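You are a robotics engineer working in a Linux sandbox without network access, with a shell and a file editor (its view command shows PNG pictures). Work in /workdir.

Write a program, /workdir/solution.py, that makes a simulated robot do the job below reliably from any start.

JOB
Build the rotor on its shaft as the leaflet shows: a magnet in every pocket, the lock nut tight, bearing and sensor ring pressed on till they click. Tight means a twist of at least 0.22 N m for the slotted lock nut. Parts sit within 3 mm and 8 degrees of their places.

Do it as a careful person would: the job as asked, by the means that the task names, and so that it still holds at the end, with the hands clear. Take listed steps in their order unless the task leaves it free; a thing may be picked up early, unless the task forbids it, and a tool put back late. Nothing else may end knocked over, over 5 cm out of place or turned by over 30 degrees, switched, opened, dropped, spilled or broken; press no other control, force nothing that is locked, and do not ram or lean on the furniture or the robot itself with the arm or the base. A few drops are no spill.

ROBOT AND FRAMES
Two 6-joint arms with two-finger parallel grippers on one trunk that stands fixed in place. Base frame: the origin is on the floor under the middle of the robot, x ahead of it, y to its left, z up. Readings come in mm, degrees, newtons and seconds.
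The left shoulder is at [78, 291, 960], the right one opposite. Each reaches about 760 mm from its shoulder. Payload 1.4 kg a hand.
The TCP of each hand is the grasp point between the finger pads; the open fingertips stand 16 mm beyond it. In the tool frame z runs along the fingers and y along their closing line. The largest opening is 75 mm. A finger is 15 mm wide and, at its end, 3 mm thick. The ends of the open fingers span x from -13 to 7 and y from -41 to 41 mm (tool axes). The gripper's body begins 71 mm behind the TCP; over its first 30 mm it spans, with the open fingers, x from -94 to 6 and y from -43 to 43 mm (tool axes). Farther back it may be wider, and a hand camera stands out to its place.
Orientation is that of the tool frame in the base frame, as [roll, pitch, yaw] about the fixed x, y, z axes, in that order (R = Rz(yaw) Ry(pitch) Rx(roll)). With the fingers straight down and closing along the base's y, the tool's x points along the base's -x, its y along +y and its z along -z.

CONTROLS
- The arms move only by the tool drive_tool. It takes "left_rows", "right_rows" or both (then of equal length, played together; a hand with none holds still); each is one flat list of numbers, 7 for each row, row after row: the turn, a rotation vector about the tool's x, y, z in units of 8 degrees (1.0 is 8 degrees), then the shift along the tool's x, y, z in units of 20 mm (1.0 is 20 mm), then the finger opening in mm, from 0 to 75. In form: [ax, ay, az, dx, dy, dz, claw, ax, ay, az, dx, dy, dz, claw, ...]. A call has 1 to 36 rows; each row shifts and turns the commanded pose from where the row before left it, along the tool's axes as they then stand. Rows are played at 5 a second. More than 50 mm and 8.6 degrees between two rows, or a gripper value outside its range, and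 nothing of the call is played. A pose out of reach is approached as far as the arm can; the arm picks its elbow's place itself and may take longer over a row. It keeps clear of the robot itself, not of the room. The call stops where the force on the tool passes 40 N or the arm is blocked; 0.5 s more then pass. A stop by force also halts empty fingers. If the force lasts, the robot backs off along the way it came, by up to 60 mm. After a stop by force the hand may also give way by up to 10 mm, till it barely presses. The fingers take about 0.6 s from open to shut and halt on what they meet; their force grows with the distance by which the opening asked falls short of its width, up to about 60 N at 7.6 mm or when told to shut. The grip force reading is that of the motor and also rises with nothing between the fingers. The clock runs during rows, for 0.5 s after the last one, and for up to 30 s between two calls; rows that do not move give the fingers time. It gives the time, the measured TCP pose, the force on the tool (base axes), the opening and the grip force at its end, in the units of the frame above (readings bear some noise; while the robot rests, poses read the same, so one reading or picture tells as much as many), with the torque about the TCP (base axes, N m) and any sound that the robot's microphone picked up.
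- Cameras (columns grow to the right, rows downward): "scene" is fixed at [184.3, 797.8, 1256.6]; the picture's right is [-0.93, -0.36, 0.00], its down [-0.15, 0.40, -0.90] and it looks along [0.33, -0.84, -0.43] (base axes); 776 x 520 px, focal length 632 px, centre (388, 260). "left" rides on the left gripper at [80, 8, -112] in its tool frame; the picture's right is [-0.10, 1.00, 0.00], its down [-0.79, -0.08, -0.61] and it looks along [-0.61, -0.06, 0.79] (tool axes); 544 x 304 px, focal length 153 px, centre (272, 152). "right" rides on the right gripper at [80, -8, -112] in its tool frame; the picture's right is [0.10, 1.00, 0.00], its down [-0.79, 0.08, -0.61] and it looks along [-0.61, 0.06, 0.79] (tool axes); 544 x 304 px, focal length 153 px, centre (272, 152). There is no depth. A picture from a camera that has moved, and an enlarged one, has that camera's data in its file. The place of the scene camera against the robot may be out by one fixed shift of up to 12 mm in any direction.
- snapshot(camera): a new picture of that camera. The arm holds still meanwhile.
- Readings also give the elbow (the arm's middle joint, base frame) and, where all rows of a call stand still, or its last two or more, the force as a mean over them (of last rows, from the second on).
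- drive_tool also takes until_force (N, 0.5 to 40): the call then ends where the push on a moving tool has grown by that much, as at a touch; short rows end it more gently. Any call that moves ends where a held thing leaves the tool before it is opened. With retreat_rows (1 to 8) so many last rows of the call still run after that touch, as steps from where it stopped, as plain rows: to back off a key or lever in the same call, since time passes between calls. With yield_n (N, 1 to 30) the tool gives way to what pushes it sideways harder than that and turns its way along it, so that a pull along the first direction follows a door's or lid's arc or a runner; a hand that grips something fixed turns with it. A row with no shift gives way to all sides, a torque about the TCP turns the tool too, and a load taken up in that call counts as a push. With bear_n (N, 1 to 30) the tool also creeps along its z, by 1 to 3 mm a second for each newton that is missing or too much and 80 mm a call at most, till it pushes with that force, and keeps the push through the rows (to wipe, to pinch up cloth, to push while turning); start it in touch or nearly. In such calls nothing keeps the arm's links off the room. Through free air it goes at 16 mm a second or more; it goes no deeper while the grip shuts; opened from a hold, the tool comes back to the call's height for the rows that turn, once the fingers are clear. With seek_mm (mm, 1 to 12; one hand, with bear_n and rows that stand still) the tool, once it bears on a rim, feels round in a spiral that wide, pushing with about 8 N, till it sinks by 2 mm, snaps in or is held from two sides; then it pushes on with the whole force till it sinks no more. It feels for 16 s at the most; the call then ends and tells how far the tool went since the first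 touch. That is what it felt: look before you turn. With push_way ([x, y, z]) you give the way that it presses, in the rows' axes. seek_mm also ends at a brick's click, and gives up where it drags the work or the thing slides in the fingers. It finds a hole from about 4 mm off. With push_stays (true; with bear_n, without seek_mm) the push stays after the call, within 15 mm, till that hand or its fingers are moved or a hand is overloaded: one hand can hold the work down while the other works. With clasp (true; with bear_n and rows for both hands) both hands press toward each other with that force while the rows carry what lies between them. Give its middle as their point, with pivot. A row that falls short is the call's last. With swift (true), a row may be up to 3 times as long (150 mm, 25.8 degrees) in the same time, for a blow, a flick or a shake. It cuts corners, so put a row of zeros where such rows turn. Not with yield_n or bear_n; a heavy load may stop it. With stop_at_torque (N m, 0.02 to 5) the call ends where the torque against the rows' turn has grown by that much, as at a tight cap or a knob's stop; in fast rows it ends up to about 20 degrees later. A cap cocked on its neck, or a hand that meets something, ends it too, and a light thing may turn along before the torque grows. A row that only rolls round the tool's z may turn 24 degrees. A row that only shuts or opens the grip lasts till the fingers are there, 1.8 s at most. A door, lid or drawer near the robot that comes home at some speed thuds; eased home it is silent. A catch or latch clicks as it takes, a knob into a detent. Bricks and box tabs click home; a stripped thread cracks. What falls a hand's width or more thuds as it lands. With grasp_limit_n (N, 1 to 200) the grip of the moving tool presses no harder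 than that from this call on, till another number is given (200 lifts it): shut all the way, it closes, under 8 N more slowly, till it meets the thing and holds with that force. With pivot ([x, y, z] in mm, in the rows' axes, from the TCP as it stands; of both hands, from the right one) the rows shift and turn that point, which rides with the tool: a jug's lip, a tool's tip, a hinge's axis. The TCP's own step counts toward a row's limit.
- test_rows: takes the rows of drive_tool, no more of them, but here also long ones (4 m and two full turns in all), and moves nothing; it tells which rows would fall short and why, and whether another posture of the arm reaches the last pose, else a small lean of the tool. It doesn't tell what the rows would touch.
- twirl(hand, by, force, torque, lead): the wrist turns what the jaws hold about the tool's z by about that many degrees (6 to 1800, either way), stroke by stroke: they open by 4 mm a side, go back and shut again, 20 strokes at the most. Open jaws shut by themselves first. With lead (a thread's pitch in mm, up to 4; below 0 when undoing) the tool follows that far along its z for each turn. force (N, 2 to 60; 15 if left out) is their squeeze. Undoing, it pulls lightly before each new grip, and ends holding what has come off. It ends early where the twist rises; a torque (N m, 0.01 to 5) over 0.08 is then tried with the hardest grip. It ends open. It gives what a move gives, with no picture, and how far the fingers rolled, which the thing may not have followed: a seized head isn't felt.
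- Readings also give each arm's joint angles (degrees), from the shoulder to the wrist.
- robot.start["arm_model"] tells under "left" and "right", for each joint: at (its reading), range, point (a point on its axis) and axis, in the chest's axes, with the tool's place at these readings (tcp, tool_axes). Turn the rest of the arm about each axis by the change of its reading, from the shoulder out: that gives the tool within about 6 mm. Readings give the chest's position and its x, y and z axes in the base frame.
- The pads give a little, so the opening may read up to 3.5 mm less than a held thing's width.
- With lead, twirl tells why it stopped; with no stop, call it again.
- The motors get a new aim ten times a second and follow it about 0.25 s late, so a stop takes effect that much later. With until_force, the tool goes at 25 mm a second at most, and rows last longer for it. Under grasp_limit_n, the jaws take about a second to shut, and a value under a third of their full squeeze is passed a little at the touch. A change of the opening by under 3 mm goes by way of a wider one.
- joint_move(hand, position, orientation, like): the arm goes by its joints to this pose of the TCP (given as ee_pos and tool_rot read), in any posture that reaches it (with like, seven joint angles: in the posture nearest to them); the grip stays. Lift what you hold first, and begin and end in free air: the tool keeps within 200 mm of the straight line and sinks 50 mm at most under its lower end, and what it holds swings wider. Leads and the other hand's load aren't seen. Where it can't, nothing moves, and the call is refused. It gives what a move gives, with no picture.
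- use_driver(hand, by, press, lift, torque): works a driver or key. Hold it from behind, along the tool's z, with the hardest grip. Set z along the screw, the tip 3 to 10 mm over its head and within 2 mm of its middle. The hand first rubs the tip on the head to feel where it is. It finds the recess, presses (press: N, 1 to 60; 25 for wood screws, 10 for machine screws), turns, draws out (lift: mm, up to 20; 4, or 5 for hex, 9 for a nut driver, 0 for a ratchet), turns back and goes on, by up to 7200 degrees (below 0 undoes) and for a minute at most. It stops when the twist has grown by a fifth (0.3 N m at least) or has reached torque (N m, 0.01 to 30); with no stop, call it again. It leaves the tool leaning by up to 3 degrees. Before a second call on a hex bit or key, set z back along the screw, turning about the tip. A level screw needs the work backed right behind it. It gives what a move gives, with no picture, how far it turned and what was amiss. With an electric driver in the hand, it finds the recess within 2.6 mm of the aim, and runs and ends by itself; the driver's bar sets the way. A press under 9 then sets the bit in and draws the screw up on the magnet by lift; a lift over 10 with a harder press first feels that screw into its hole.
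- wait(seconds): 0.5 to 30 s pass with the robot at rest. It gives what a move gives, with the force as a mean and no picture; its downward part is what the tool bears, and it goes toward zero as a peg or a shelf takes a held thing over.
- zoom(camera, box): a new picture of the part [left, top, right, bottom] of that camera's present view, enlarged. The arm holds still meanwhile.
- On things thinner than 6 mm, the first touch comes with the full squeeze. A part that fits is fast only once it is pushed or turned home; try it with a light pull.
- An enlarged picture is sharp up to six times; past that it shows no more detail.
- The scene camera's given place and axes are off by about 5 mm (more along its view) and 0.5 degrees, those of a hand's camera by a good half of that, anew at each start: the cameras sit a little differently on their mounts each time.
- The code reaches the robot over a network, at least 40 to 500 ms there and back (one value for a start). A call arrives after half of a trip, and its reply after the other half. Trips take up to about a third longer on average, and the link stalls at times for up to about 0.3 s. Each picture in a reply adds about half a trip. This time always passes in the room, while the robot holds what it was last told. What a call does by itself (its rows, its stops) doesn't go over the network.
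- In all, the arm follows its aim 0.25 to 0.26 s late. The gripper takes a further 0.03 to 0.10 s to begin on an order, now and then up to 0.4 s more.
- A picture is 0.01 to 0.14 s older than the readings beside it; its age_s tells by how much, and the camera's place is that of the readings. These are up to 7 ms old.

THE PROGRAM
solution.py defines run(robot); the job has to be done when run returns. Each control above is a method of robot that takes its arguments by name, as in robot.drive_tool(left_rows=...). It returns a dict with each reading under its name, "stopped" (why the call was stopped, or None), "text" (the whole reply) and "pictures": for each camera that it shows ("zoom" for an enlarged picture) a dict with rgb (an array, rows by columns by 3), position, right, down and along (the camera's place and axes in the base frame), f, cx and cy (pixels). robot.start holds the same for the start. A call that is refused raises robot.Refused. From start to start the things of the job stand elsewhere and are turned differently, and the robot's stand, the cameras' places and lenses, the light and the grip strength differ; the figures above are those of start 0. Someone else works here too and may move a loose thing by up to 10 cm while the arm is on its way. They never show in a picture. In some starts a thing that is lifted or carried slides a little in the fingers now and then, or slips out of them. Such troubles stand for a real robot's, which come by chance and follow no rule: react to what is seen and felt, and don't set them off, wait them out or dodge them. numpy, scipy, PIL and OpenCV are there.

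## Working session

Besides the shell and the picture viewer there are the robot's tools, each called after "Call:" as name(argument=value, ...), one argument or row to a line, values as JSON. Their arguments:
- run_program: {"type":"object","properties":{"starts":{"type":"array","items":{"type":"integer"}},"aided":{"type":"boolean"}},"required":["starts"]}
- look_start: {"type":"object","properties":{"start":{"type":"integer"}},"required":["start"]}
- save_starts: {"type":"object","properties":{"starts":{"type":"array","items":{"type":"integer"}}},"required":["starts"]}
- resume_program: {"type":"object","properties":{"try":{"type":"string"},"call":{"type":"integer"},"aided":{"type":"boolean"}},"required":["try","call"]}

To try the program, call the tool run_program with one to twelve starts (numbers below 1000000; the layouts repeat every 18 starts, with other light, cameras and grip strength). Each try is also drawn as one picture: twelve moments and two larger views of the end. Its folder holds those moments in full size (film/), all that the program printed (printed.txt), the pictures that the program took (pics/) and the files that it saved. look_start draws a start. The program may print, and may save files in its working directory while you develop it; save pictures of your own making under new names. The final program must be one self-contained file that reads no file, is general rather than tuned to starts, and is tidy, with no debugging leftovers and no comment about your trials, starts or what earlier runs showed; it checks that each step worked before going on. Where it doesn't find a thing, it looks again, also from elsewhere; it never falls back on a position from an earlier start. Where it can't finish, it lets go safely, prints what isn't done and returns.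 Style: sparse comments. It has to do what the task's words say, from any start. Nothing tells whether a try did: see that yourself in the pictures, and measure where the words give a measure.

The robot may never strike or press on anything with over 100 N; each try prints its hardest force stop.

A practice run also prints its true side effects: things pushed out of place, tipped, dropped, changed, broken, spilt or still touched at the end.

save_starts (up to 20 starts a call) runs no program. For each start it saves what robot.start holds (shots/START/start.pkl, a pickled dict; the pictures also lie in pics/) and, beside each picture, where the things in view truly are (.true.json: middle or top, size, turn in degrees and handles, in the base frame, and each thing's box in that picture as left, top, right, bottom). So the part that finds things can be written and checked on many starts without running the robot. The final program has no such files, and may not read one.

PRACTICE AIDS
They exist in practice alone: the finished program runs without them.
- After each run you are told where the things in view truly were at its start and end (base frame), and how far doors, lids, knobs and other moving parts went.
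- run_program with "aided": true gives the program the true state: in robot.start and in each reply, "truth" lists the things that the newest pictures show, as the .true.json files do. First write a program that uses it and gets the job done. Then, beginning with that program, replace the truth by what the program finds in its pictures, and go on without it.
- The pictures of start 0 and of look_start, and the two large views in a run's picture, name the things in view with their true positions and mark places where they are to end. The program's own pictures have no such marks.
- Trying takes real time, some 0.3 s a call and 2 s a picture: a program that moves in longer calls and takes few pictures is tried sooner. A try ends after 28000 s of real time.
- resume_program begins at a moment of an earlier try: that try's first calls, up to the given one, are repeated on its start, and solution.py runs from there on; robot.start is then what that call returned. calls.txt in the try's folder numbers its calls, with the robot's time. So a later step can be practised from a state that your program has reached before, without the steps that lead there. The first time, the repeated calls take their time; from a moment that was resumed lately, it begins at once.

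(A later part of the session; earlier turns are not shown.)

```bash
cd /workdir && cat src/a_geom.py src/b_shapes.py
```

```text
"""Builds the rotor on its shaft: disc, stack, magnets, stack, magnets, disc, nut, bearing, ring.

Lengths are in mm, angles in degrees. Parts are located by fitting their edges in the pictures.
"""
import collections
import contextlib
import itertools
import math

import cv2
import numpy as np
from numpy.linalg import inv, norm
from scipy.optimize import least_squares, linear_sum_assignment
from scipy.spatial import ConvexHull, cKDTree
from scipy.spatial.transform import Rotation

TABLE = 740.0
UP = np.array([0.0, 0.0, 1.0])


def note(*a):
    pass


class Trouble(Exception):
    """A step did not work out."""


class Stopped(Trouble):
    """The robot ended a move early."""


# ---------------------------------------------------------------- geometry

def rot_x(a):
    c, s = math.cos(math.radians(a)), math.sin(math.radians(a))
    return np.array([[1, 0, 0], [0, c, -s], [0, s, c]])


def rot_y(a):
    c, s = math.cos(math.radians(a)), math.sin(math.radians(a))
    return np.array([[c, 0, s], [0, 1, 0], [-s, 0, c]])


def rot_z(a):
    c, s = math.cos(math.radians(a)), math.sin(math.radians(a))
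    return np.array([[c, -s, 0], [s, c, 0], [0, 0, 1]])


def rot(v):
    return cv2.Rodrigues(np.radians(np.asarray(v, float)))[0]


def rotvec(R):
    return Rotation.from_matrix(R).as_rotvec(degrees=True)


def frame(p=(0, 0, 0), R=None):
    M = np.eye(4)
    M[:3, 3] = p
    if R is not None:
        M[:3, :3] = R
    return M


def upright(x, y, z, yaw=0.0):
    return frame((x, y, z), rot_z(yaw))


def twist(x):
    return frame(x[:3], rot(x[3:6]))


def untwist(M):
    return np.r_[M[:3, 3], rotvec(M[:3, :3])]


def apply(M, P):
    return np.asarray(P, float) @ M[:3, :3].T + M[:3, 3]


def raised(M, dz):
    return frame((0, 0, dz)) @ M


def yaw_of(M):
    return math.degrees(math.atan2(M[1, 0] - M[0, 1], M[0, 0] + M[1, 1]))


def tilt_of(M):
    return math.degrees(math.acos(min(1.0, M[2, 2])))


def headed(grip):
    """A frame in the tool's axes, turned about its z till its x is along the hand's heading."""
    return grip @ upright(0, 0, 0, math.degrees(math.atan2(-grip[1, 0], grip[1, 1])))


def lattice(*axes):
    return np.array(list(itertools.product(*axes)), float)


def wrap(a, period=360.0):
    return (a + period / 2) % period - period / 2


def between(A, B, t):
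    return A @ twist(untwist(inv(A) @ B) * t)


# ---------------------------------------------------------------- kinematics

DOWN = np.diag([-1.0, 1.0, -1.0])
SHOULDER = {"left": np.array([60.0, 300.0, 960.0]), "right": np.array([60.0, -300.0, 960.0])}
WRIST_TO_TCP = np.array([44.0, 0.0, 166.3])
UPPER_ARM, FOREARM, WRIST_LINK = 264.0, np.array([245.0, 0.0, 60.0]), 74.0
Q_MIN = np.array([-100.0, -88.0, 26.0, -88.0, -88.0, -118.0])
Q_MAX = np.array([100.0, 118.0, 170.0, 88.0, 88.0, 118.0])


def leaning(yaw, lean):
    """Tool axes with a level closing line and the fingers pointing down and towards yaw."""
    return rot_z(yaw) @ DOWN @ rot_y(-lean)


def links(side, q):
    """Shoulder, elbow, first and second wrist joint, and the tool's pose."""
    swing, pitch = rot_z(q[0]), rot_y(q[1] + q[2] + q[3] - 180)
    shoulder = SHOULDER[side] + swing[:, 0] * 20
    elbow = shoulder + swing @ rot_y(q[1])[:, 2] * UPPER_ARM
    knuckle = elbow + swing @ rot_y(q[1] + q[2] - 90) @ FOREARM
    wrist = knuckle - swing @ pitch[:, 2] * WRIST_LINK
    R = swing @ pitch @ rot_x(q[4]) @ rot_z(q[5]) @ DOWN
    return shoulder, elbow, knuckle, wrist, frame(wrist + R @ WRIST_TO_TCP, R)


def forward(side, q):
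    return links(side, q)[4]


def inverse(side, M):
    w = M[:3, 3] - M[:3, :3] @ WRIST_TO_TCP - SHOULDER[side]
    swing = math.degrees(math.atan2(w[1], w[0]))
    R = rot_z(-swing) @ M[:3, :3] @ DOWN
    pitch = math.atan2(R[0, 2], R[2, 2])
    x = math.hypot(w[0], w[1]) - 20 + WRIST_LINK * math.sin(pitch)
    z = w[2] + WRIST_LINK * math.cos(pitch)
    fore = math.hypot(FOREARM[0], FOREARM[2])
    c = (x * x + z * z - UPPER_ARM ** 2 - fore ** 2) / (2 * UPPER_ARM * fore)
    if abs(c) > 1:
        return None
    bend = math.acos(c)
    q2 = math.atan2(x, z) - math.atan2(fore * math.sin(bend), UPPER_ARM + fore * c)
    q3 = bend + math.atan2(FOREARM[2], FOREARM[0])
    q5 = -math.asin(max(-1.0, min(1.0, R[1, 2])))
    q6 = math.atan2(R[1, 0], R[1, 1])
    return np.degrees([math.radians(swing), q2, q3, pitch + math.pi - q2 - q3, q5, q6])


def margin(q):
    return -99.0 if q is None else float(min((q - Q_MIN).min(), (Q_MAX - q).min()))


def bearing_from(side, p):
    d = np.asarray(p)[:2] - SHOULDER[side][:2]
    return math.degrees(math.atan2(d[1], d[0]))


# ---------------------------------------------------------------- shapes
# An edge sample is a point, its direction and its shade: +1 if the side on the left
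# (seen from the eye) is the darker one, -1 if it is the lighter one, 0 if that is open.

def circle(r, z, shade=0, centre=(0, 0), step=3.0, gaps=()):
    n = max(10, int(2 * math.pi * r / step))
    a = (np.arange(n) + 0.5) * 360 / n
    for middle, half in gaps:
        a = a[abs(wrap(a - middle)) > half]
    c, s, one = np.cos(np.radians(a)), np.sin(np.radians(a)), np.ones(len(a))
    return np.c_[centre[0] + r * c, centre[1] + r * s, z * one, -s, c, 0 * one, shade * one]


def line(a, b, shade=0, step=2.5, trim=0.8):
    a, b = np.array(a, float), np.array(b, float)
    length = norm(b - a)
    n = max(2, int(length / step))
    t = np.linspace(trim, length - trim, n)[:, None]
    d = (b - a) / length
    return np.c_[a + t * d, np.tile(d, (n, 1)), np.full(n, shade)]


def outline(points, z, shade=0, step=2.5, trim=0.8, closed=True):
    ends = list(points[1:]) + list(points[:1] if closed else [])
    return np.vstack([line((*a, z), (*b, z), shade, step, trim) for a, b in zip(points, ends)])


def rectangle(x0, x1, y0, y1):
    return [(x0, y0), (x1, y0), (x1, y1), (x0, y1)]


def moved(M, edges):
    return np.c_[apply(M, edges[:, :3]), edges[:, 3:6] @ M[:3, :3].T, edges[:, 6]]


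class Cylinder:
    def __init__(self, r, z0, z1, centre=(0, 0)):
        self.r, self.z0, self.z1, self.centre = r, z0, z1, np.array(centre, float)

    def sides(self, eye, step=2.5):
        d = eye[:2] - self.centre
        if norm(d) <= self.r + 1:
            return np.zeros((0, 7))
        a, b = math.atan2(d[1], d[0]), math.acos(self.r / norm(d))
        spots = [self.centre + self.r * np.array([math.cos(a + s * b), math.sin(a + s * b)]) for s in (1, -1)]
        return np.vstack([line((*p, self.z0), (*p, self.z1), step=step) for p in spots])

    def hides(self, eye, P, grow):
        d, o = P - eye, eye[:2] - self.centre
        a, b = (d[:, :2] ** 2).sum(1) + 1e-9, d[:, :2] @ o
        disc = b * b - a * (o @ o - (self.r + grow) ** 2)
        root = np.sqrt(np.maximum(disc, 0))
        dz = np.where(abs(d[:, 2]) < 1e-9, 1e-9, d[:, 2])
        t0, t1 = (self.z0 - grow - eye[2]) / dz, (self.z1 + grow - eye[2]) / dz
        enter = np.maximum((-b - root) / a, np.minimum(t0, t1))
        leave = np.minimum((-b + root) / a, np.maximum(t0, t1))
        return (disc > 0) & (np.maximum(enter, 0) < np.minimum(leave, 1))

    def points(self):
        levels = np.linspace(self.z0, self.z1, max(2, int((self.z1 - self.z0) / 4) + 1))
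        step = min(4.0, self.r / 4 + 0.6)
        rings = [circle(self.r, z, centre=self.centre, step=step) for z in levels]
        rings += [circle(r, self.z1, centre=self.centre, step=5) for r in np.arange(self.r - 5, 1, -6)]
        return np.vstack(rings)[:, :3]


class Hull:
    def __init__(self, corners):
        self.corners = np.array(corners, float)
        self.planes = np.unique(ConvexHull(self.corners).equations.round(5), axis=0)

    def distance(self, P):
        return (P @ self.planes[:, :3].T + self.planes[:, 3]).max(1)

    def hides(self, eye, P, grow):
        start = self.planes[:, :3] @ eye + self.planes[:, 3] - grow
        rate = (P - eye) @ self.planes[:, :3].T
        rate[abs(rate) < 1e-9] = 1e-9
        t = -start / rate
        return np.where(rate < 0, t, 0).max(1).clip(0) < np.where(rate > 0, t, 1).min(1).clip(max=1)


class Box(Hull):
    def __init__(self, xs, ys, zs):
        super().__init__(lattice(xs, ys, zs))
        self.spans = xs, ys, zs

    def points(self):
        step = max(2.5, norm(np.ptp(self.corners, axis=0)) / 30)
        axes = [np.linspace(a, b, max(2, int((b - a) / step) + 1)) for a, b in self.spans]
        P = lattice(*axes)
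        return P[self.distance(P) > -1e-3]


class Shape:
    def __init__(self, edges, solids, round_solids=(), symmetry=0):
        self.fixed, self.solids, self.round_solids = np.vstack(edges), list(solids), list(round_solids)
        self.symmetry = symmetry
        self._cloud = None

    def edges(self, eye):
        E = np.vstack([self.fixed] + [c.sides(eye) for c in self.round_solids])
        return E[~self.hides(eye, E[:, :3], -0.12)]

    def hides(self, eye, P, grow):
        hidden = np.zeros(len(P), bool)
        for solid in self.solids:
            hidden |= solid.hides(eye, P, grow)
        return hidden

    def cloud(self):
        if self._cloud is None:
            self._cloud = np.vstack([s.points() for s in self.solids])
        return self._cloud


def round_part(radius, height, edges, symmetry, gaps=(), step=3.0):
    body = Cylinder(radius, 0, height)
    rims = [circle(radius, z, gaps=gaps, step=step) for z in (0, height)]
    shape = Shape(rims + edges, [body], [body], symmetry)
    shape.radius, shape.height = radius, height
    return shape


def keyed_bore(z):
    slot = [(8.8, -2.37), (11.75, -2.37), (11.75, 2.37), (8.8, 2.37)]
    return [circle(9.1, z, 1, step=2, gaps=[(0, 19)]), outline(slot, z, 1, 0.7, 0.5, closed=False)]


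def pocket_rims(z):
    rim = outline(rectangle(18.76, 24.21, -8.72, 8.72), z, 1, 1.8)
    return [moved(upright(0, 0, 0, a), rim) for a in POCKET_ANGLES]


def nut_slots():
    slot = outline([(14.8, 2), (12.6, 2), (12.6, -2), (14.8, -2)], 11, 0, 0.8, 0.5, closed=False)
    flanks = [line((14.85, y, 0), (14.85, y, 11), step=2) for y in (-2, 2)]
    return [moved(upright(0, 0, 0, a), np.vstack([slot] + flanks)) for a in range(0, 360, 90)]


def make_magnet():
    x, y, z = MAGNET_SIZE / [2, 2, 1]
    corners = rectangle(-x, x, -y, y)
    edges = [outline(corners, h, 0, 0.9, 1.0) for h in (0, z)] + [line((*c, 0), (*c, z), 0, 1.0, 1.0) for c in corners]
    shape = Shape(edges, [Box((-x, x), (-y, y), (0, z))], symmetry=180)
    shape.height = z
    return shape


def make_tray(slots):
    rims = [outline(rectangle(-42, 42, -70.05, 70.05), z, shade, step, 6.0) for z, shade, step in ((TRAY_HEIGHT, -1, 3), (0, 0, 2.5))]
    edges = [moved(M, outline(rectangle(-3.05, 3.05, -9.1, 9.1), TRAY_HEIGHT - M[2, 3], 1, 2.0)) for M in slots]
    shape = Shape(rims[:2 if slots else 1] + edges, [Box((-42, 42), (-70, 70), (0, TRAY_HEIGHT))], symmetry=180)
    shape.radius, shape.height = 60.0, TRAY_HEIGHT
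    return shape


def make_fixture():
    """The bolted base with the shaft; its x points along the key."""
    base, boss, collar = Cylinder(56, 0, 14), Cylinder(21.7, 14, 38), Cylinder(14, 46, 50)
    shaft = [Cylinder(8.7, 38, 116), Cylinder(7.5, 116, 131), Cylinder(5.8, 131, 142), Cylinder(4.35, 142, 154)]
    bolts = [Cylinder(3.9, 14, 17.7, rot_z(a)[:2, 0] * 44) for a in range(45, 360, 90)]
    edges = [circle(56, 14, step=4), circle(56, 0, step=6), circle(21.7, 14), circle(14, 46), circle(4.35, 154, step=1.5)]
    edges += [circle(b.r, z, centre=b.centre, step=1.5) for b in bolts for z in (b.z0, b.z1)]
    key = Box((8, 11.3), (-2, 2), (50, 113))
    shape = Shape(edges, [base, boss, collar, key] + shaft + bolts, [base, boss] + shaft, 90)
    shape.radius, shape.height = 56.0, 14.0
    return shape


POCKET_ANGLES = range(30, 360, 60)
POCKET_RADIUS = 21.48
MAGNET_SIZE = np.array([4.6, 16.6, 24.0])
MAGNET_MIDDLE = UP * 12
LYING = [frame(R=R) for R in (rot_y(90), rot_x(90), np.eye(3))]  # with its x, y or z upright
TRAY_HEIGHT = 11.8
TRAY_SLOTS = [frame((x, y, 4)) for x in (-24, 24) for y in (-48, 0, 48)]
SHAFT_TOP = 154.0
FIXTURE = make_fixture()
SHAPES = {
    "disc": round_part(29, 8, keyed_bore(8), 360),
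    "stack": round_part(29, 26, keyed_bore(26) + pocket_rims(26), 360),
    "nut": round_part(15, 11, [circle(8.2, 11, 1, step=1.5)] + nut_slots(), 90,
                      [(a, 10) for a in range(0, 360, 90)], 1.5),
    "bearing": round_part(16, 10, [circle(12.8, 10, 1, step=2), circle(8.7, 10, -1, step=2),
                                   circle(6, 10, 1, step=2)], 0, step=2),
    "ring": round_part(17, 10, [circle(4.5, 10, 1, step=0.8)], 0, step=1.5),
    "magnet": make_magnet(),
    "tray": make_tray([]),
}
SLOTTED_TRAY = make_tray(TRAY_SLOTS)

FINGER_EDGE, FINGER_TIP = 6.5, 16.0
FINGER_PROFILE = [(16.0, 2.82), (-11.26, 7.62), (-35.0, 17.45), (-58.0, 26.0)]


def finger_hulls(sign):
    def section(z, thick):
        back = -5.85 - 0.88 * (FINGER_TIP - z)
        return [(x, sign * d, z) for x, d in ((FINGER_EDGE, 0), (FINGER_EDGE, thick), (back, 0), (back, 3.0 + thick / 4))]
    return [Hull(section(*a) + section(*b)) for a, b in zip(FINGER_PROFILE, FINGER_PROFILE[1:])]


FINGERS = {sign: finger_hulls(sign) for sign in (-1, 1)}
CAMERA_BLOCK = apply(frame((80, 0, -111.3), rot_y(-37.5)), Box((-11, 11), (-21, 21), (-24, 0)).corners)
HAND_BODY = [Box((-94, 10), (-48, 48), (-101, -58)), Box((-76, -12), (-34, 34), (-200, -101)),
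             Box((-12, 80), (-14, 14), (-128, -114)), Hull(CAMERA_BLOCK)]
MOUNT = {"left": frame((80, 8, -111.3), rot((-28.47, -31.37, 91.78))),
         "right": frame((80, -8, -111.3), rot((-30.56, -27.75, 81.12)))}


STAND_FRONT, STAND_TOP = 162.0, 842.0


def room_to_stand(M):
    """Room between the hand's camera and the robot's own stand and arm bases."""
    P = apply(M, CAMERA_BLOCK)
    d = P[:, [0, 2]] - [STAND_FRONT, STAND_TOP]
    to_base = min(norm(P.mean(0)[:2] - s[:2]) for s in SHOULDER.values()) - 140
    return min((norm(d.clip(0), axis=1) + d.max(1).clip(max=0)).min() - 8, to_base)


class HandShape:
    def __init__(self, width, boxes=2):
        self.width, self.boxes = width, boxes
        self.pieces = [(h, np.array([0, s * width / 2, 0])) for s in (-1, 1) for h in FINGERS[s]]
        self.body = [(h, np.zeros(3)) for h in HAND_BODY]

    def edges(self, eye):
        lines = []
        for s in (-1, 1):
            ridge = [(FINGER_EDGE, s * (self.width / 2 + d), z) for z, d in FINGER_PROFILE[:3]]
            inner = s * (self.width / 2 + 0.07)
            lines += [line(a, b, step=1.5) for a, b in zip(ridge, ridge[1:])]
            lines.append(line((FINGER_EDGE, inner, FINGER_TIP), ridge[0], step=0.4, trim=0.6))
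            if self.width > 50:
                heel = (-5.85, inner, FINGER_TIP)
                lines.append(line((FINGER_EDGE, inner, FINGER_TIP), heel, step=1.2, trim=2.5))
                lines.append(line(heel, (-32.25, s * (self.width / 2 + 1), -14), step=2, trim=3))
        return np.vstack(lines)

    def hides(self, eye, P, grow):
        hidden = np.zeros(len(P), bool)
        for hull, shift in self.pieces + self.body[:self.boxes]:
            hidden |= hull.hides(eye - shift, P - shift, grow)
        return hidden

    def corners(self):
        return np.vstack([h.corners + shift for h, shift in self.pieces + self.body])
```

```bash
cd /workdir && cat src/c_vision.py src/d_survey.py
```

```text
# ---------------------------------------------------------------- vision

class View:
    """A picture with its camera's pose and the things known to block it."""

    def __init__(self, picture, camera=None):
        self.rgb = np.asarray(picture["rgb"], np.float32)
        self.f, self.centre = float(picture["f"]), np.array([picture["cx"], picture["cy"]], float)
        if camera is None:
            camera = frame(picture["position"], np.array([picture[k] for k in ("right", "down", "along")]).T)
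        self.camera = camera
        self.size = np.array(self.rgb.shape[1::-1])
        self.blockers = []
        self._responses = None

    def project(self, P):
        X = apply(inv(self.camera), P)
        return X[..., :2] / np.maximum(X[..., 2:], 1e-3) * self.f + self.centre

    def inside(self, uv, border=3):
        return ((uv > border) & (uv < self.size - border)).all(-1)

    def sample(self, image, uv):
        grid = (np.atleast_3d(uv) if uv.ndim == 3 else uv[None]).astype(np.float32) - 0.5
        out = cv2.remap(image, grid[..., 0], grid[..., 1], cv2.INTER_LINEAR, borderMode=cv2.BORDER_REPLICATE)
        return out if uv.ndim == 3 else out[0]

    def blocked(self, P, blockers, grow=0.8):
        hidden = np.zeros(len(P), bool)
        for shape, M in blockers:
            back = inv(M)
            hidden |= shape.hides(apply(back, self.camera[:3, 3]), apply(back, P), grow)
        return hidden

    def responses(self):
        """How strongly each pixel looks like an edge, for eight directions."""
        if self._responses is None:
            soft = cv2.GaussianBlur(self.rgb, (0, 0), 1.0)
            gx, gy = cv2.Sobel(soft, -1, 1, 0) / 8, cv2.Sobel(soft, -1, 0, 1) / 8
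            xx, xy, yy = (gx * gx).sum(2), (gx * gy).sum(2), (gy * gy).sum(2)
            power = xx + yy + 1e-6
            strength = power / (power + (1.0 + 0.03 * soft.mean(2)) ** 2)
            maps = []
            for a in np.arange(8) * math.pi / 8:
                c, s = math.cos(a), math.sin(a)
                maps.append(strength * ((xx * c * c + 2 * xy * c * s + yy * s * s) / power) ** 5)
            maps = np.array(maps, np.float32)
            self._responses = [cv2.GaussianBlur(m, (0, 0), 1.3) for m in maps - 0.5 * maps.mean(0)]
        return self._responses

    def trace(self, shape, M, blockers=()):
        """The shape's visible edge samples: points, pixels, normals, shades and Jacobians."""
        K = inv(self.camera) @ M
        E = shape.edges(inv(K)[:3, 3])
        X, D = apply(K, E[:, :3]), E[:, 3:6] @ K[:3, :3].T
        depth = np.maximum(X[:, 2:], 1e-3)
        uv = X[:, :2] / depth * self.f + self.centre
        along = D[:, :2] - X[:, :2] / depth * D[:, 2:]
        length = norm(along, axis=1)
        keep = self.inside(uv) & (X[:, 2] > 10) & (length > 0.2)
        keep[keep] = ~self.blocked(apply(M, E[keep, :3]), list(self.blockers) + list(blockers))
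        E, X, uv, along = E[keep], X[keep], uv[keep], along[keep] / length[keep, None]
        n = np.c_[-along[:, 1], along[:, 0]]
        a = (np.c_[n, -(n * X[:, :2]).sum(1) / X[:, 2]] * self.f / X[:, 2:]) @ K[:3, :3]
        return uv, n, E[:, 6], np.c_[a, np.radians(np.cross(E[:, :3], a))]

    def nearest_edges(self, uv, n, shade, reach):
        """Offset along each normal to the likeliest edge, and a weight for it."""
        s = np.arange(-reach - 1.5, reach + 1.6, 0.5)
        spots = uv[:, None] + s[None, :, None] * n[:, None]
        t = np.c_[n[:, 1], -n[:, 0]][:, None] * 1.3
        profile = sum(self.sample(self.rgb, spots + k * t) for k in (-1, 0, 1)) / 3
        step = profile[:, 4:] - profile[:, :-4]
        g = norm(step, axis=2)
        a, b, c = g[:, :-2], g[:, 1:-1], g[:, 2:]
        valid = (b >= a) & (b >= c) & (step[:, 1:-1].sum(2) * shade[:, None] >= 0)
        s = s[3:-3]
        i = np.argmax(valid * np.sqrt(b) * np.exp(-0.7 * (s / reach) ** 2), 1)
        k = np.arange(len(uv))
        a, b, c = a[k, i], b[k, i], c[k, i]
        offset = s[i] + np.clip((a - c) / (2 * (a - 2 * b + c) - 1e-6), -1, 1) * 0.5
        floor = 4.0 + 0.06 * profile.mean((1, 2))
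        return offset, valid[k, i] * b * b / (b * b + floor * floor)


class Fit:
    def __init__(self, pose, info, score, count):
        self.pose, self.info, self.score, self.count = pose, info, score, count


def prior_info(sigma):
    sigma = np.asarray(sigma, float)
    return np.diag(sigma ** -2.0) if sigma.ndim == 1 else inv(sigma)


def spread(pose, across, up, tilt, yaw):
    """Uncertainties given in the room's axes, as a covariance in the axes of this pose."""
    R = np.kron(np.eye(2), pose[:3, :3])
    return R.T @ np.diag(np.array([across, across, up, tilt, tilt, yaw]) ** 2.0) @ R


def refine(views, shape, start, prior, sigma, blockers=(), reaches=(5, 3, 2, 2)):
    """Pulls the shape's edges onto those of the pictures, held near the prior pose."""
    M, held = start, prior_info(sigma)
    info, score, count = np.zeros((6, 6)), 0.0, 0
    for reach in reaches:
        rows = []
        for view in views:
            uv, n, shade, J = view.trace(shape, M, blockers)
            if len(uv):
                rows.append(np.c_[J, np.array(view.nearest_edges(uv, n, shade, reach)).T])
        if sum(map(len, rows)) < 12:
            return Fit(start, np.zeros((6, 6)), 0.0, 0)
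        rows = np.vstack(rows)
        J, offset, weight = rows[:, :6], rows[:, 6], rows[:, 7]
        away, x = untwist(inv(prior) @ M), np.zeros(6)
        trust = min(1.0, 60 / len(J)) / (0.12 * reach) ** 2
        for scale in (0.6, 0.4, 0.3, 0.2, 0.2):
            w = trust * weight / (1 + ((offset - J @ x) / (scale * reach)) ** 2)
            info = J.T @ (J * w[:, None])
            x = np.linalg.solve(info + held, J.T @ (w * offset) - held @ away)
        M = M @ twist(x)
        score, count = float((weight * np.exp(-(offset - J @ x) ** 2)).mean()), len(J)
    return Fit(M, info, score, count)


def best_shift(view, shape, M, span, blockers):
    """Slides the shape across the line of sight, by up to span mm, to where its edges match best."""
    uv, n, _, _ = view.trace(shape, M, blockers)
    if len(uv) < 12:
        return -1.0, M
    pick = np.linspace(0, len(uv) - 1, min(len(uv), 160)).astype(int)
    depth = np.clip(apply(inv(view.camera), apply(M, [0, 0, getattr(shape, "height", 0)]))[2], 30, None)
    r = int(np.clip(span * view.f / depth, 2, 110))
    maps = view.responses()
    total = np.zeros((2 * r + 1, 2 * r + 1), np.float32)
    bins = np.round(np.arctan2(n[pick, 1], n[pick, 0]) * 8 / math.pi).astype(int) % 8
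    for (u, v), k in zip(uv[pick].astype(int), bins):
        patch = maps[k][max(v - r, 0):v + r + 1, max(u - r, 0):u + r + 1]
        top, left = max(r - v, 0), max(r - u, 0)
        total[top:top + patch.shape[0], left:left + patch.shape[1]] += patch
    axis = np.linspace(-1, 1, 2 * r + 1) ** 2
    total *= 1 - 0.08 * (axis[:, None] + axis)
    v, u = np.unravel_index(total.argmax(), total.shape)
    shift = view.camera[:3, :2] @ [u - r, v - r] * depth / view.f
    return total.max() / len(pick), frame(shift) @ M


def locate(view, shape, prior, sigma, span, variants=None, blockers=(), keep=3):
    """Searches round the prior pose (and variants of it, in its own axes) and refines the best."""
    variants = [np.eye(4)] if variants is None else variants
    rough = sorted(((*best_shift(view, shape, prior @ V, span, blockers), i) for i, V in enumerate(variants)),
                   key=lambda r: -r[0])[:keep]
    fits = [refine([view], shape, M, prior @ variants[i], sigma, blockers, (7, 5, 3, 2, 2)) for _, M, i in rough]
    _, M, i = rough[0]
    fits.append(refine([view], shape, M, prior @ variants[i], sigma, blockers, (14, 10, 7, 5, 3, 2, 2)))
    return max(fits, key=lambda f: f.score)


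def turns(period, step):
    return [upright(0, 0, 0, a) for a in np.arange(-period / 2, period / 2, step)] if period else None


# ---------------------------------------------------------------- finding things on the table

TINTS = {"table": (0, 0), "gold": (0.44, -0.40), "orange": (0.45, -0.16), "blue": (0.17, 0.42),
         "cream": (0.32, -0.11), "white": (0.32, -0.04), "steel": (0.24, 0.07)}
LOOKS = {"fixture": (["orange"], 30, 52, 14), "tray": (["cream", "white"], 0, 40, 11), "disc": (["gold"], 13, 27, 8),
         "stack": (["steel", "white"], 0, 27, 26), "ring": (["blue"], 6, 15, 10),
         "nut": (["steel", "white"], 8, 14, 11), "bearing": (["steel", "white"], 7, 15, 10),
         "magnet": (["steel", "white"], 0, 9, 4)}
CELL = 2.0
GRID = np.stack(np.meshgrid(np.arange(200, 860, CELL), np.arange(-700, 700, CELL), indexing="ij"), -1)
LEAFLET_HALF, LEAFLET_SLOPE = 211.0, np.array([0.5, 0.0, 0.866])


def tint_map(view):
    """For each pixel the index of its tint, judged against the table's colour."""
    logs = np.log(cv2.GaussianBlur(view.rgb, (0, 0), 0.7) + 8)
    chroma = np.dstack([logs[..., 0] - logs[..., 1], logs[..., 2] - logs[..., 1]])
    green = chroma[(chroma[..., 0] < -0.1) & (abs(chroma[..., 1] - 0.07) < 0.22)]
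    if len(green) < 200:
        return np.full(chroma.shape[:2], -1, np.float32)
    chroma = chroma - np.median(green, 0)
    tints = np.argmin([norm(chroma - tint, axis=2) for tint in TINTS.values()], 0).astype(np.float32)
    light, bare = logs.mean(2), tinted(tints, ["table"])
    around = cv2.blur(light * bare, (41, 41)) / (cv2.blur(bare, (41, 41)) + 1e-6)
    tints[(bare > 0) & (light < around - 0.45)] = list(TINTS).index("steel")
    return tints


def tinted(tints, names):
    return np.isin(tints, [list(TINTS).index(n) for n in names]).astype(np.float32)


def bareness(view):
    """For each cell of the plan: 1 if the picture shows bare table there, -1 if something else, 0 if it is hidden."""
    P = np.dstack([GRID, np.full(GRID.shape[:2], TABLE)])
    uv = view.project(P)
    seen = view.inside(uv)
    seen[seen] = ~view.blocked(P[seen], view.blockers, 5)
    return np.where(view.sample(tinted(tint_map(view), ["table"]), uv) > 0.5, 1, -1) * seen


def find_table(views):
    """The table's edges as lines whose normals point outwards."""
    votes = np.array([bareness(view) for view in views])
    bare = cv2.erode(((votes.min(0) >= 0) & (votes.max(0) > 0)).astype(np.uint8), np.ones((3, 3), np.uint8))
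    _, labels, stats, _ = cv2.connectedComponentsWithStats(bare)
    areas = stats[:, cv2.CC_STAT_AREA] * (np.arange(len(stats)) > 0)
    return ConvexHull(GRID[areas[labels] > 0.1 * areas.max()]).equations


def annulus_mean(plan, inner, outer):
    k = np.arange(-int(outer / CELL), int(outer / CELL) + 1) * CELL
    r = np.hypot(*np.meshgrid(k, k))
    kernel = ((r >= inner) & (r <= outer)).astype(np.float32)
    return cv2.filter2D(plan, -1, kernel / kernel.sum(), borderType=cv2.BORDER_CONSTANT)


def candidates(view, tints, kind, most=4):
    """Places on the table where the colours suit this kind of thing, likeliest first."""
    names, inner, outer, height = LOOKS[kind]
    uv = view.project(np.dstack([GRID, np.full(GRID.shape[:2], TABLE + height)]))
    seen = view.inside(uv, 1)
    own, bare = (view.sample(tinted(tints, n), uv) * seen for n in (names, ["table"]))
    reach = 84 if kind == "tray" else outer + 6
    score = annulus_mean(own, inner, outer) * (0.15 + 0.85 * annulus_mean(bare, reach, reach + 10))
    places = []
    while len(places) < most and score.max() > 0.27:
        spot = GRID[np.unravel_index(score.argmax(), score.shape)]
        places.append(spot)
        score[norm(GRID - spot, axis=2) < 1.8 * outer + 10] = 0
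    return places


def find_leaflet(views):
    """The pose of the leaflet's foot line, x pointing backwards, and how well it fits."""
    def face(s, t):
        return LEAFLET_SLOPE * t + [0, s, 0]

    across, heights = np.linspace(-1, 1, 12) * (LEAFLET_HALF - 8), (10, 35, 60, 85, 110)
    white = [face(s, 7) for s in across] + [face(k * (LEAFLET_HALF - 6), t) for k in (-1, 1) for t in heights]
    bare = [(-7, s, 0) for s in across] + [face(k * (LEAFLET_HALF + 7), t) for k in (-1, 1) for t in heights]
    probes, sign = np.array(white + bare), np.repeat([1, -1], len(white))
    best, best_score = np.array([700.0, 0.0, 0.0]), 0.0
    for blur, ranges in ((2.5, (np.arange(-160, 161, 10), np.arange(-450, 451, 15), np.arange(-48, 49, 4))),
                         (1.0, (np.arange(-12, 13, 2), np.arange(-18, 19, 3), np.arange(-4, 4.1, 0.5)))):
        masks = [cv2.GaussianBlur(tinted(t, ["white", "cream"]) - tinted(t, ["table"]), (0, 0), blur) for _, t in views]
        spots = np.array([(best[0] + x, best[1] + y, TABLE) for x in ranges[0] for y in ranges[1]])
        results = []
        for yaw in best[2] + ranges[2]:
            P = spots[:, None] + probes @ rot_z(yaw).T
            score = np.zeros(len(spots))
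            for (view, _), mask in zip(views, masks):
                uv = view.project(P)
                score += (view.sample(mask, uv) * view.inside(uv) * sign).mean(1) / len(views)
            results.append((score.max(), *spots[score.argmax(), :2], yaw))
        best_score, *best = max(results)
    return upright(best[0], best[1], TABLE, best[2]), best_score


class Leaflet:
    face = Hull([LEAFLET_SLOPE * t + [x, s * LEAFLET_HALF, 0] for t, x in ((0, 0), (305, 0), (0, 190)) for s in (-1, 1)])

    def hides(self, eye, P, grow):
        return self.face.hides(eye, P, grow)
```

```bash
cd /workdir && cat src/e_arm.py
```

```text
# ---------------------------------------------------------------- one arm

PLAY = np.array([0.18, 0.0, 0.0, 0.06, 0.16, 0.18])
FRICTION_LAG = np.array([0.35, 1.25, 1.1, 0.9, 0.8, 0.85])
STIFFNESS = np.array([1.4, 1.4, 1.4, 0.175, 0.175, 0.175])  # N m per degree
USUAL_SAG = np.array([0.0, 0.0, 0.2, 0.4, 0.35, 0.0])  # degrees per N m
PARK = np.array([0.0, -12.0, 100.0, 75.0, 0.0, 0.0])
FINGERS_DOWN = np.array([0.0, 10.0, 85.0, 85.0, 0.0, 0.0])
# An arm's errors: joint offsets, joint sag, a twist of the tool, a shift of the base.
ERROR_SPREAD = np.r_[0.5, 1, 1, 3, 3, 4, [0.15] * 6, [0.7] * 3, [0.25] * 3, [30] * 3]


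def jacobian(side, q, point):
    """Shift (mm) and turn (degrees) of a point on the tool, in base axes, for one degree of each joint."""
    shoulder, elbow, knuckle, wrist, M = links(side, q)
    swing = rot_z(q[0])
    axes = np.array([UP, swing[:, 1], swing[:, 1], swing[:, 1],
                     swing @ rot_y(q[1] + q[2] + q[3] - 180)[:, 0], -M[:3, 2]])
    pivots = np.array([SHOULDER[side], shoulder, elbow, knuckle, wrist, wrist])
    return np.vstack([np.radians(np.cross(axes, apply(M, point) - pivots)).T, axes.T])


def yielding(side, q, force, point=(0, 0, 0)):
    """How far the joints give way to a force on the tool."""
    return np.degrees(jacobian(side, q, point)[:3].T @ force) / 1000 / STIFFNESS


def own_weight(side, q):
    """Rough joint torques (N m) from the arm's own weight."""
    shoulder, elbow, knuckle, wrist, M = links(side, q)
    out, across = rot_z(q[0])[:, 0], rot_z(q[0])[:, 1]
    hand = apply(M, [-40, 0, -100])
    masses = [((shoulder + elbow) / 2, 1.0), ((elbow + knuckle) / 2, 1.0), ((knuckle + wrist) / 2, 0.5), (hand, 0.8)]
    pitch = [sum(m * (c - p) @ out for c, m in masses[i:]) for i, p in enumerate((shoulder, elbow, knuckle))]
    roll = -0.8 * ((hand - wrist) @ across) * math.cos(math.radians(q[1] + q[2] + q[3] - 180))
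    return np.array([0, *pitch, roll, 0]) * 9.81e-3


class Arm:
    """Tracks what was commanded, where the links truly are, and how friction makes them trail."""

    def __init__(self, robot, side):
        self.robot, self.side = robot, side
        self.errors = np.zeros(len(ERROR_SPREAD))
        self.mount = MOUNT[side]
        self.lag = {1: FRICTION_LAG.copy(), -1: FRICTION_LAG.copy()}
        self.play, self.way = np.zeros(6), np.ones(6)
        self.opening, self.weight = 75.0, 0.0
        self.held, self.grip = None, None
        self.clicked = False
        self.q, self.other = None, None
        self.read(robot.start)
        self.aim = self.q.copy()

    def read(self, reply):
        R = Rotation.from_euler("xyz", reply[self.side + "_tool_rot"], degrees=True).as_matrix()
        q = inverse(self.side, frame(reply[self.side + "_ee_pos"], R))
        if q is not None:
            if self.q is not None:
                self.play = np.clip(self.play + q - self.q, -PLAY, PLAY)
            self.q = q
        self.width = reply[self.side + "_gripper_width"]
        self.angles = [float(a) for a in reply[self.side + "_joint angles"]]
        self.torque = reply[self.side + "_ft_torque"][2]
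        self.clicked |= any(word in str(reply.get("heard")) for word in ("snap", "click"))
        return reply

    @property
    def joints(self):
        return self.q - self.play

    def bend(self, q, errors):
        return errors[:6] + (USUAL_SAG + errors[6:12]) * own_weight(self.side, q)

    def pose_at(self, q, errors=None):
        errors = self.errors if errors is None else errors
        return frame(errors[18:]) @ forward(self.side, q + self.bend(q, errors)) @ twist(errors[12:18])

    @property
    def pose(self):
        return self.pose_at(self.joints)

    @property
    def facing(self):
        return headed(self.grip)

    def solve(self, M):
        true = inverse(self.side, frame(-self.errors[18:]) @ M @ inv(twist(self.errors[12:18])))
        if true is None:
            return None
        return true - self.bend(true - self.bend(true, self.errors), self.errors)

    def hinges(self):
        return np.array(links(self.side, self.joints + self.bend(self.joints, self.errors))[:4]) + self.errors[18:]

    def blockers(self):
        """The hand and the links, as they hide things from another camera."""
        shapes = [(HandShape(self.width, 4), self.pose)]
        for a, b in itertools.pairwise(self.hinges()):
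            R = Rotation.align_vectors([b - a], [UP])[0].as_matrix()
            shapes.append((Cylinder(48, -35, norm(b - a) + 35), frame(a, R)))
        return shapes

    def sag(self, q):
        return yielding(self.side, q, -UP * self.weight)

    def rows(self, a, b):
        step = untwist(inv(forward(self.side, a)) @ forward(self.side, b))
        if norm(step[:3]) < 49 and norm(step[3:]) < 8.5:
            return [[*(step[3:] / 8), *(step[:3] / 20)]]
        return self.rows(a, (a + b) / 2) + self.rows((a + b) / 2, b)

    def send(self, aims, openings=None, **options):
        """Commands these joint angles, one row each."""
        openings = [self.opening] * len(aims) if openings is None else openings
        aims = [self.aim, *np.clip(aims, Q_MIN - [0, 0, 2, 0, 0, 0], Q_MAX)]
        rows = [[*row, opening] for a, b, opening in zip(aims, aims[1:], openings) for row in self.rows(a, b)]
        for i in range(0, len(rows), 36):
            flat = [float(x) for row in rows[i:i + 36] for x in row]
            reply = self.read(self.robot.drive_tool(**{self.side + "_rows": flat}, **options))
            self.aim, self.opening = aims[-1], flat[-1]
            stopped = reply["stopped"] or "out of reach" in reply["text"]
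            if stopped:
                self.other.read(reply)
                for arm in (self, self.other):
                    arm.aim = arm.q - arm.sag(arm.q)
            if self.held and (self.width < 0.8 or "left the tool" in reply["text"]):
                part = self.unload()
                part.lose()
                raise Trouble(f"a {part.kind} slipped out of the {self.side} hand")
            if stopped:
                raise Stopped(f"the {self.side} arm was stopped")

    def unload(self):
        part, part.pose = self.held, self.pose @ self.grip
        self.held, self.weight = None, 0.0
        return part

    def drag(self, q):
        """The shoulder's friction grows with its load."""
        return np.array([1, 0.24 + 0.12 * abs(own_weight(self.side, q)[1]), 1, 1, 1, 1])

    def rest(self):
        """The command under which friction holds the arm where it is, with no push."""
        return self.q + (self.lag[1] - self.lag[-1]) / 2 * self.drag(self.q) - self.sag(self.q)

    def lead(self, path, moving=True):
        """Commands that make the links follow a path of joint angles in spite of friction and play."""
        aims, last = [], self.joints
        slack = self.aim - self.q + self.sag(self.q)
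        way, stirred = self.way.copy(), np.zeros(6, bool)
        for q in path:
            go = (abs(q - last) > 0.02) & moving
            way, last, stirred = np.where(go, np.sign(q - last), way), np.where(go, q, last), stirred | go
            lag = np.where(way > 0, self.lag[1], self.lag[-1]) * self.drag(q)
            lag = np.where(abs(q - self.joints) < 0.5, np.maximum(lag, way * slack), lag)
            aims.append(np.where(stirred, q + way * (PLAY + lag) - self.sag(q), self.rest()))
        self.way = way
        return aims

    def follow(self, path, speed=40.0, moving=True, learn=True, ease=0.8, opening=None):
        """Moves through these joint angles, easing in and out; speed is in mm per row. A new opening is taken halfway."""
        path = np.vstack([self.joints, path])
        poses = [forward(self.side, q) for q in path]
        steps = [untwist(inv(a) @ b) for a, b in itertools.pairwise(poses)]
        marks = np.cumsum([0] + [max(norm(s[:3]) / speed, norm(s[3:]) / 7.5, 1e-6) for s in steps])
        n = math.ceil((1 + ease / 2) * marks[-1]) + 1
        t = np.arange(1, n + 1) / n
        t = ((1 - ease) * t + ease * t * t * (3 - 2 * t)) * marks[-1]
        before = self.q
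        aims = self.lead(np.array([np.interp(t, marks, column) for column in path.T]).T, moving)
        openings = None if opening is None else [self.opening] * (n // 2 - 1) + [float(opening)] * (n - n // 2 + 3)
        self.send(aims + aims[-1:] * 2, openings)
        if learn:
            trail = (self.aim - self.q + self.sag(self.q)) * self.way / self.drag(self.q)
            for j in np.flatnonzero((self.q - before) * self.way > 0.25):
                lag = self.lag[self.way[j]]
                lag[j] += 0.3 * np.clip(trail[j] - lag[j], -0.5, 0.5)

    def line(self, goal):
        """Joint angles along the straight way from here to this pose."""
        start = self.pose
        step = untwist(inv(start) @ goal)
        n = max(1, math.ceil(norm(step[:3]) / 6), math.ceil(norm(step[3:]) / 4))
        path = [self.solve(between(start, goal, k / n)) for k in range(1, n + 1)]
        if min(map(margin, path)) < 0:
            raise Trouble("a pose is out of reach")
        return path

    def move(self, goal, speed=15.0, learn=True):
        self.follow(self.line(goal), speed, learn=learn)

    def rise(self, by):
        """Goes straight up, or as nearly so as the arm can."""
        try:
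            self.move(raised(self.pose, by))
        except Trouble:
            self.follow([self.joints - np.eye(6)[1] * self.drift(np.zeros(3))[1] * by], 15)

    def step_for(self, point, shift, turn=0.0, moving=(1, 3, 4, 5)):
        """The change of the joints that shifts a point on the tool; the elbow and the swing are left alone."""
        if norm(shift[:2]) > 16 or abs(shift[2]) > 22:
            raise Trouble(f"the {self.side} hand is far off its aim")
        J = jacobian(self.side, self.joints, point)
        weight = np.array([1, 1, 1 if 1 in moving else 0.1, 0.03, 0.03, 0.5])
        step = np.zeros(6)
        step[list(moving)] = np.linalg.lstsq(J[:, moving] * weight[:, None], np.r_[shift, 0, 0, turn] * weight, None)[0]
        return step

    def drift(self, point):
        """How a point on the tool moves as the shoulder alone lowers it by 1 mm."""
        way = np.cross(rot_z(self.q[0])[:, 1], apply(self.pose, point) - self.hinges()[0])
        return way / -way[2], math.degrees(1 / -way[2])

    def lower(self, point, by):
        shoulder = np.eye(6)[1]
        self.follow([self.joints + shoulder * self.drift(point)[1] * by], 3, shoulder > 0, learn=False)

    def trim(self, point, miss, turn=0.0):
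        """A small correction of a point on the tool: by the wrist, and by the shoulder for the height."""
        step = self.step_for(point, miss, turn, (1, 3, 4, 5) if abs(miss[2]) > 1 else (3, 4, 5))
        self.follow([self.joints + step], moving=abs(step) > [0, 0, 0, 0.025, 0.035, 0.15], learn=False)

    def press(self, point, force):
        """Bears straight down on a point with this force, then eases off."""
        push = yielding(self.side, self.q, -UP * force, point)
        with contextlib.suppress(Stopped):
            self.send([self.rest() + push * k for k in np.linspace(0.1, 1.2, 12).clip(max=1)])
        self.ease()

    def ease(self):
        self.send(np.linspace(self.aim, self.rest(), 5)[1:])

    def jump(self, q):
        """An absolute command. Rows add up with small errors; after this the command is known again."""
        M = forward(self.side, q)
        angles = Rotation.from_matrix(M[:3, :3]).as_euler("xyz", degrees=True)
        self.read(self.robot.joint_move(hand=self.side, position=M[:3, 3].tolist(), orientation=angles.tolist(), like=self.angles))
        self.aim = np.array(q, float)

    def settle(self):
        self.read(self.robot.wait(seconds=0.8))

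    def fingers(self, opening, limit=None):
        options = {} if limit is None else {"grasp_limit_n": limit}
        self.send([self.aim] * 3, [float(opening)] * 3, **options)
```

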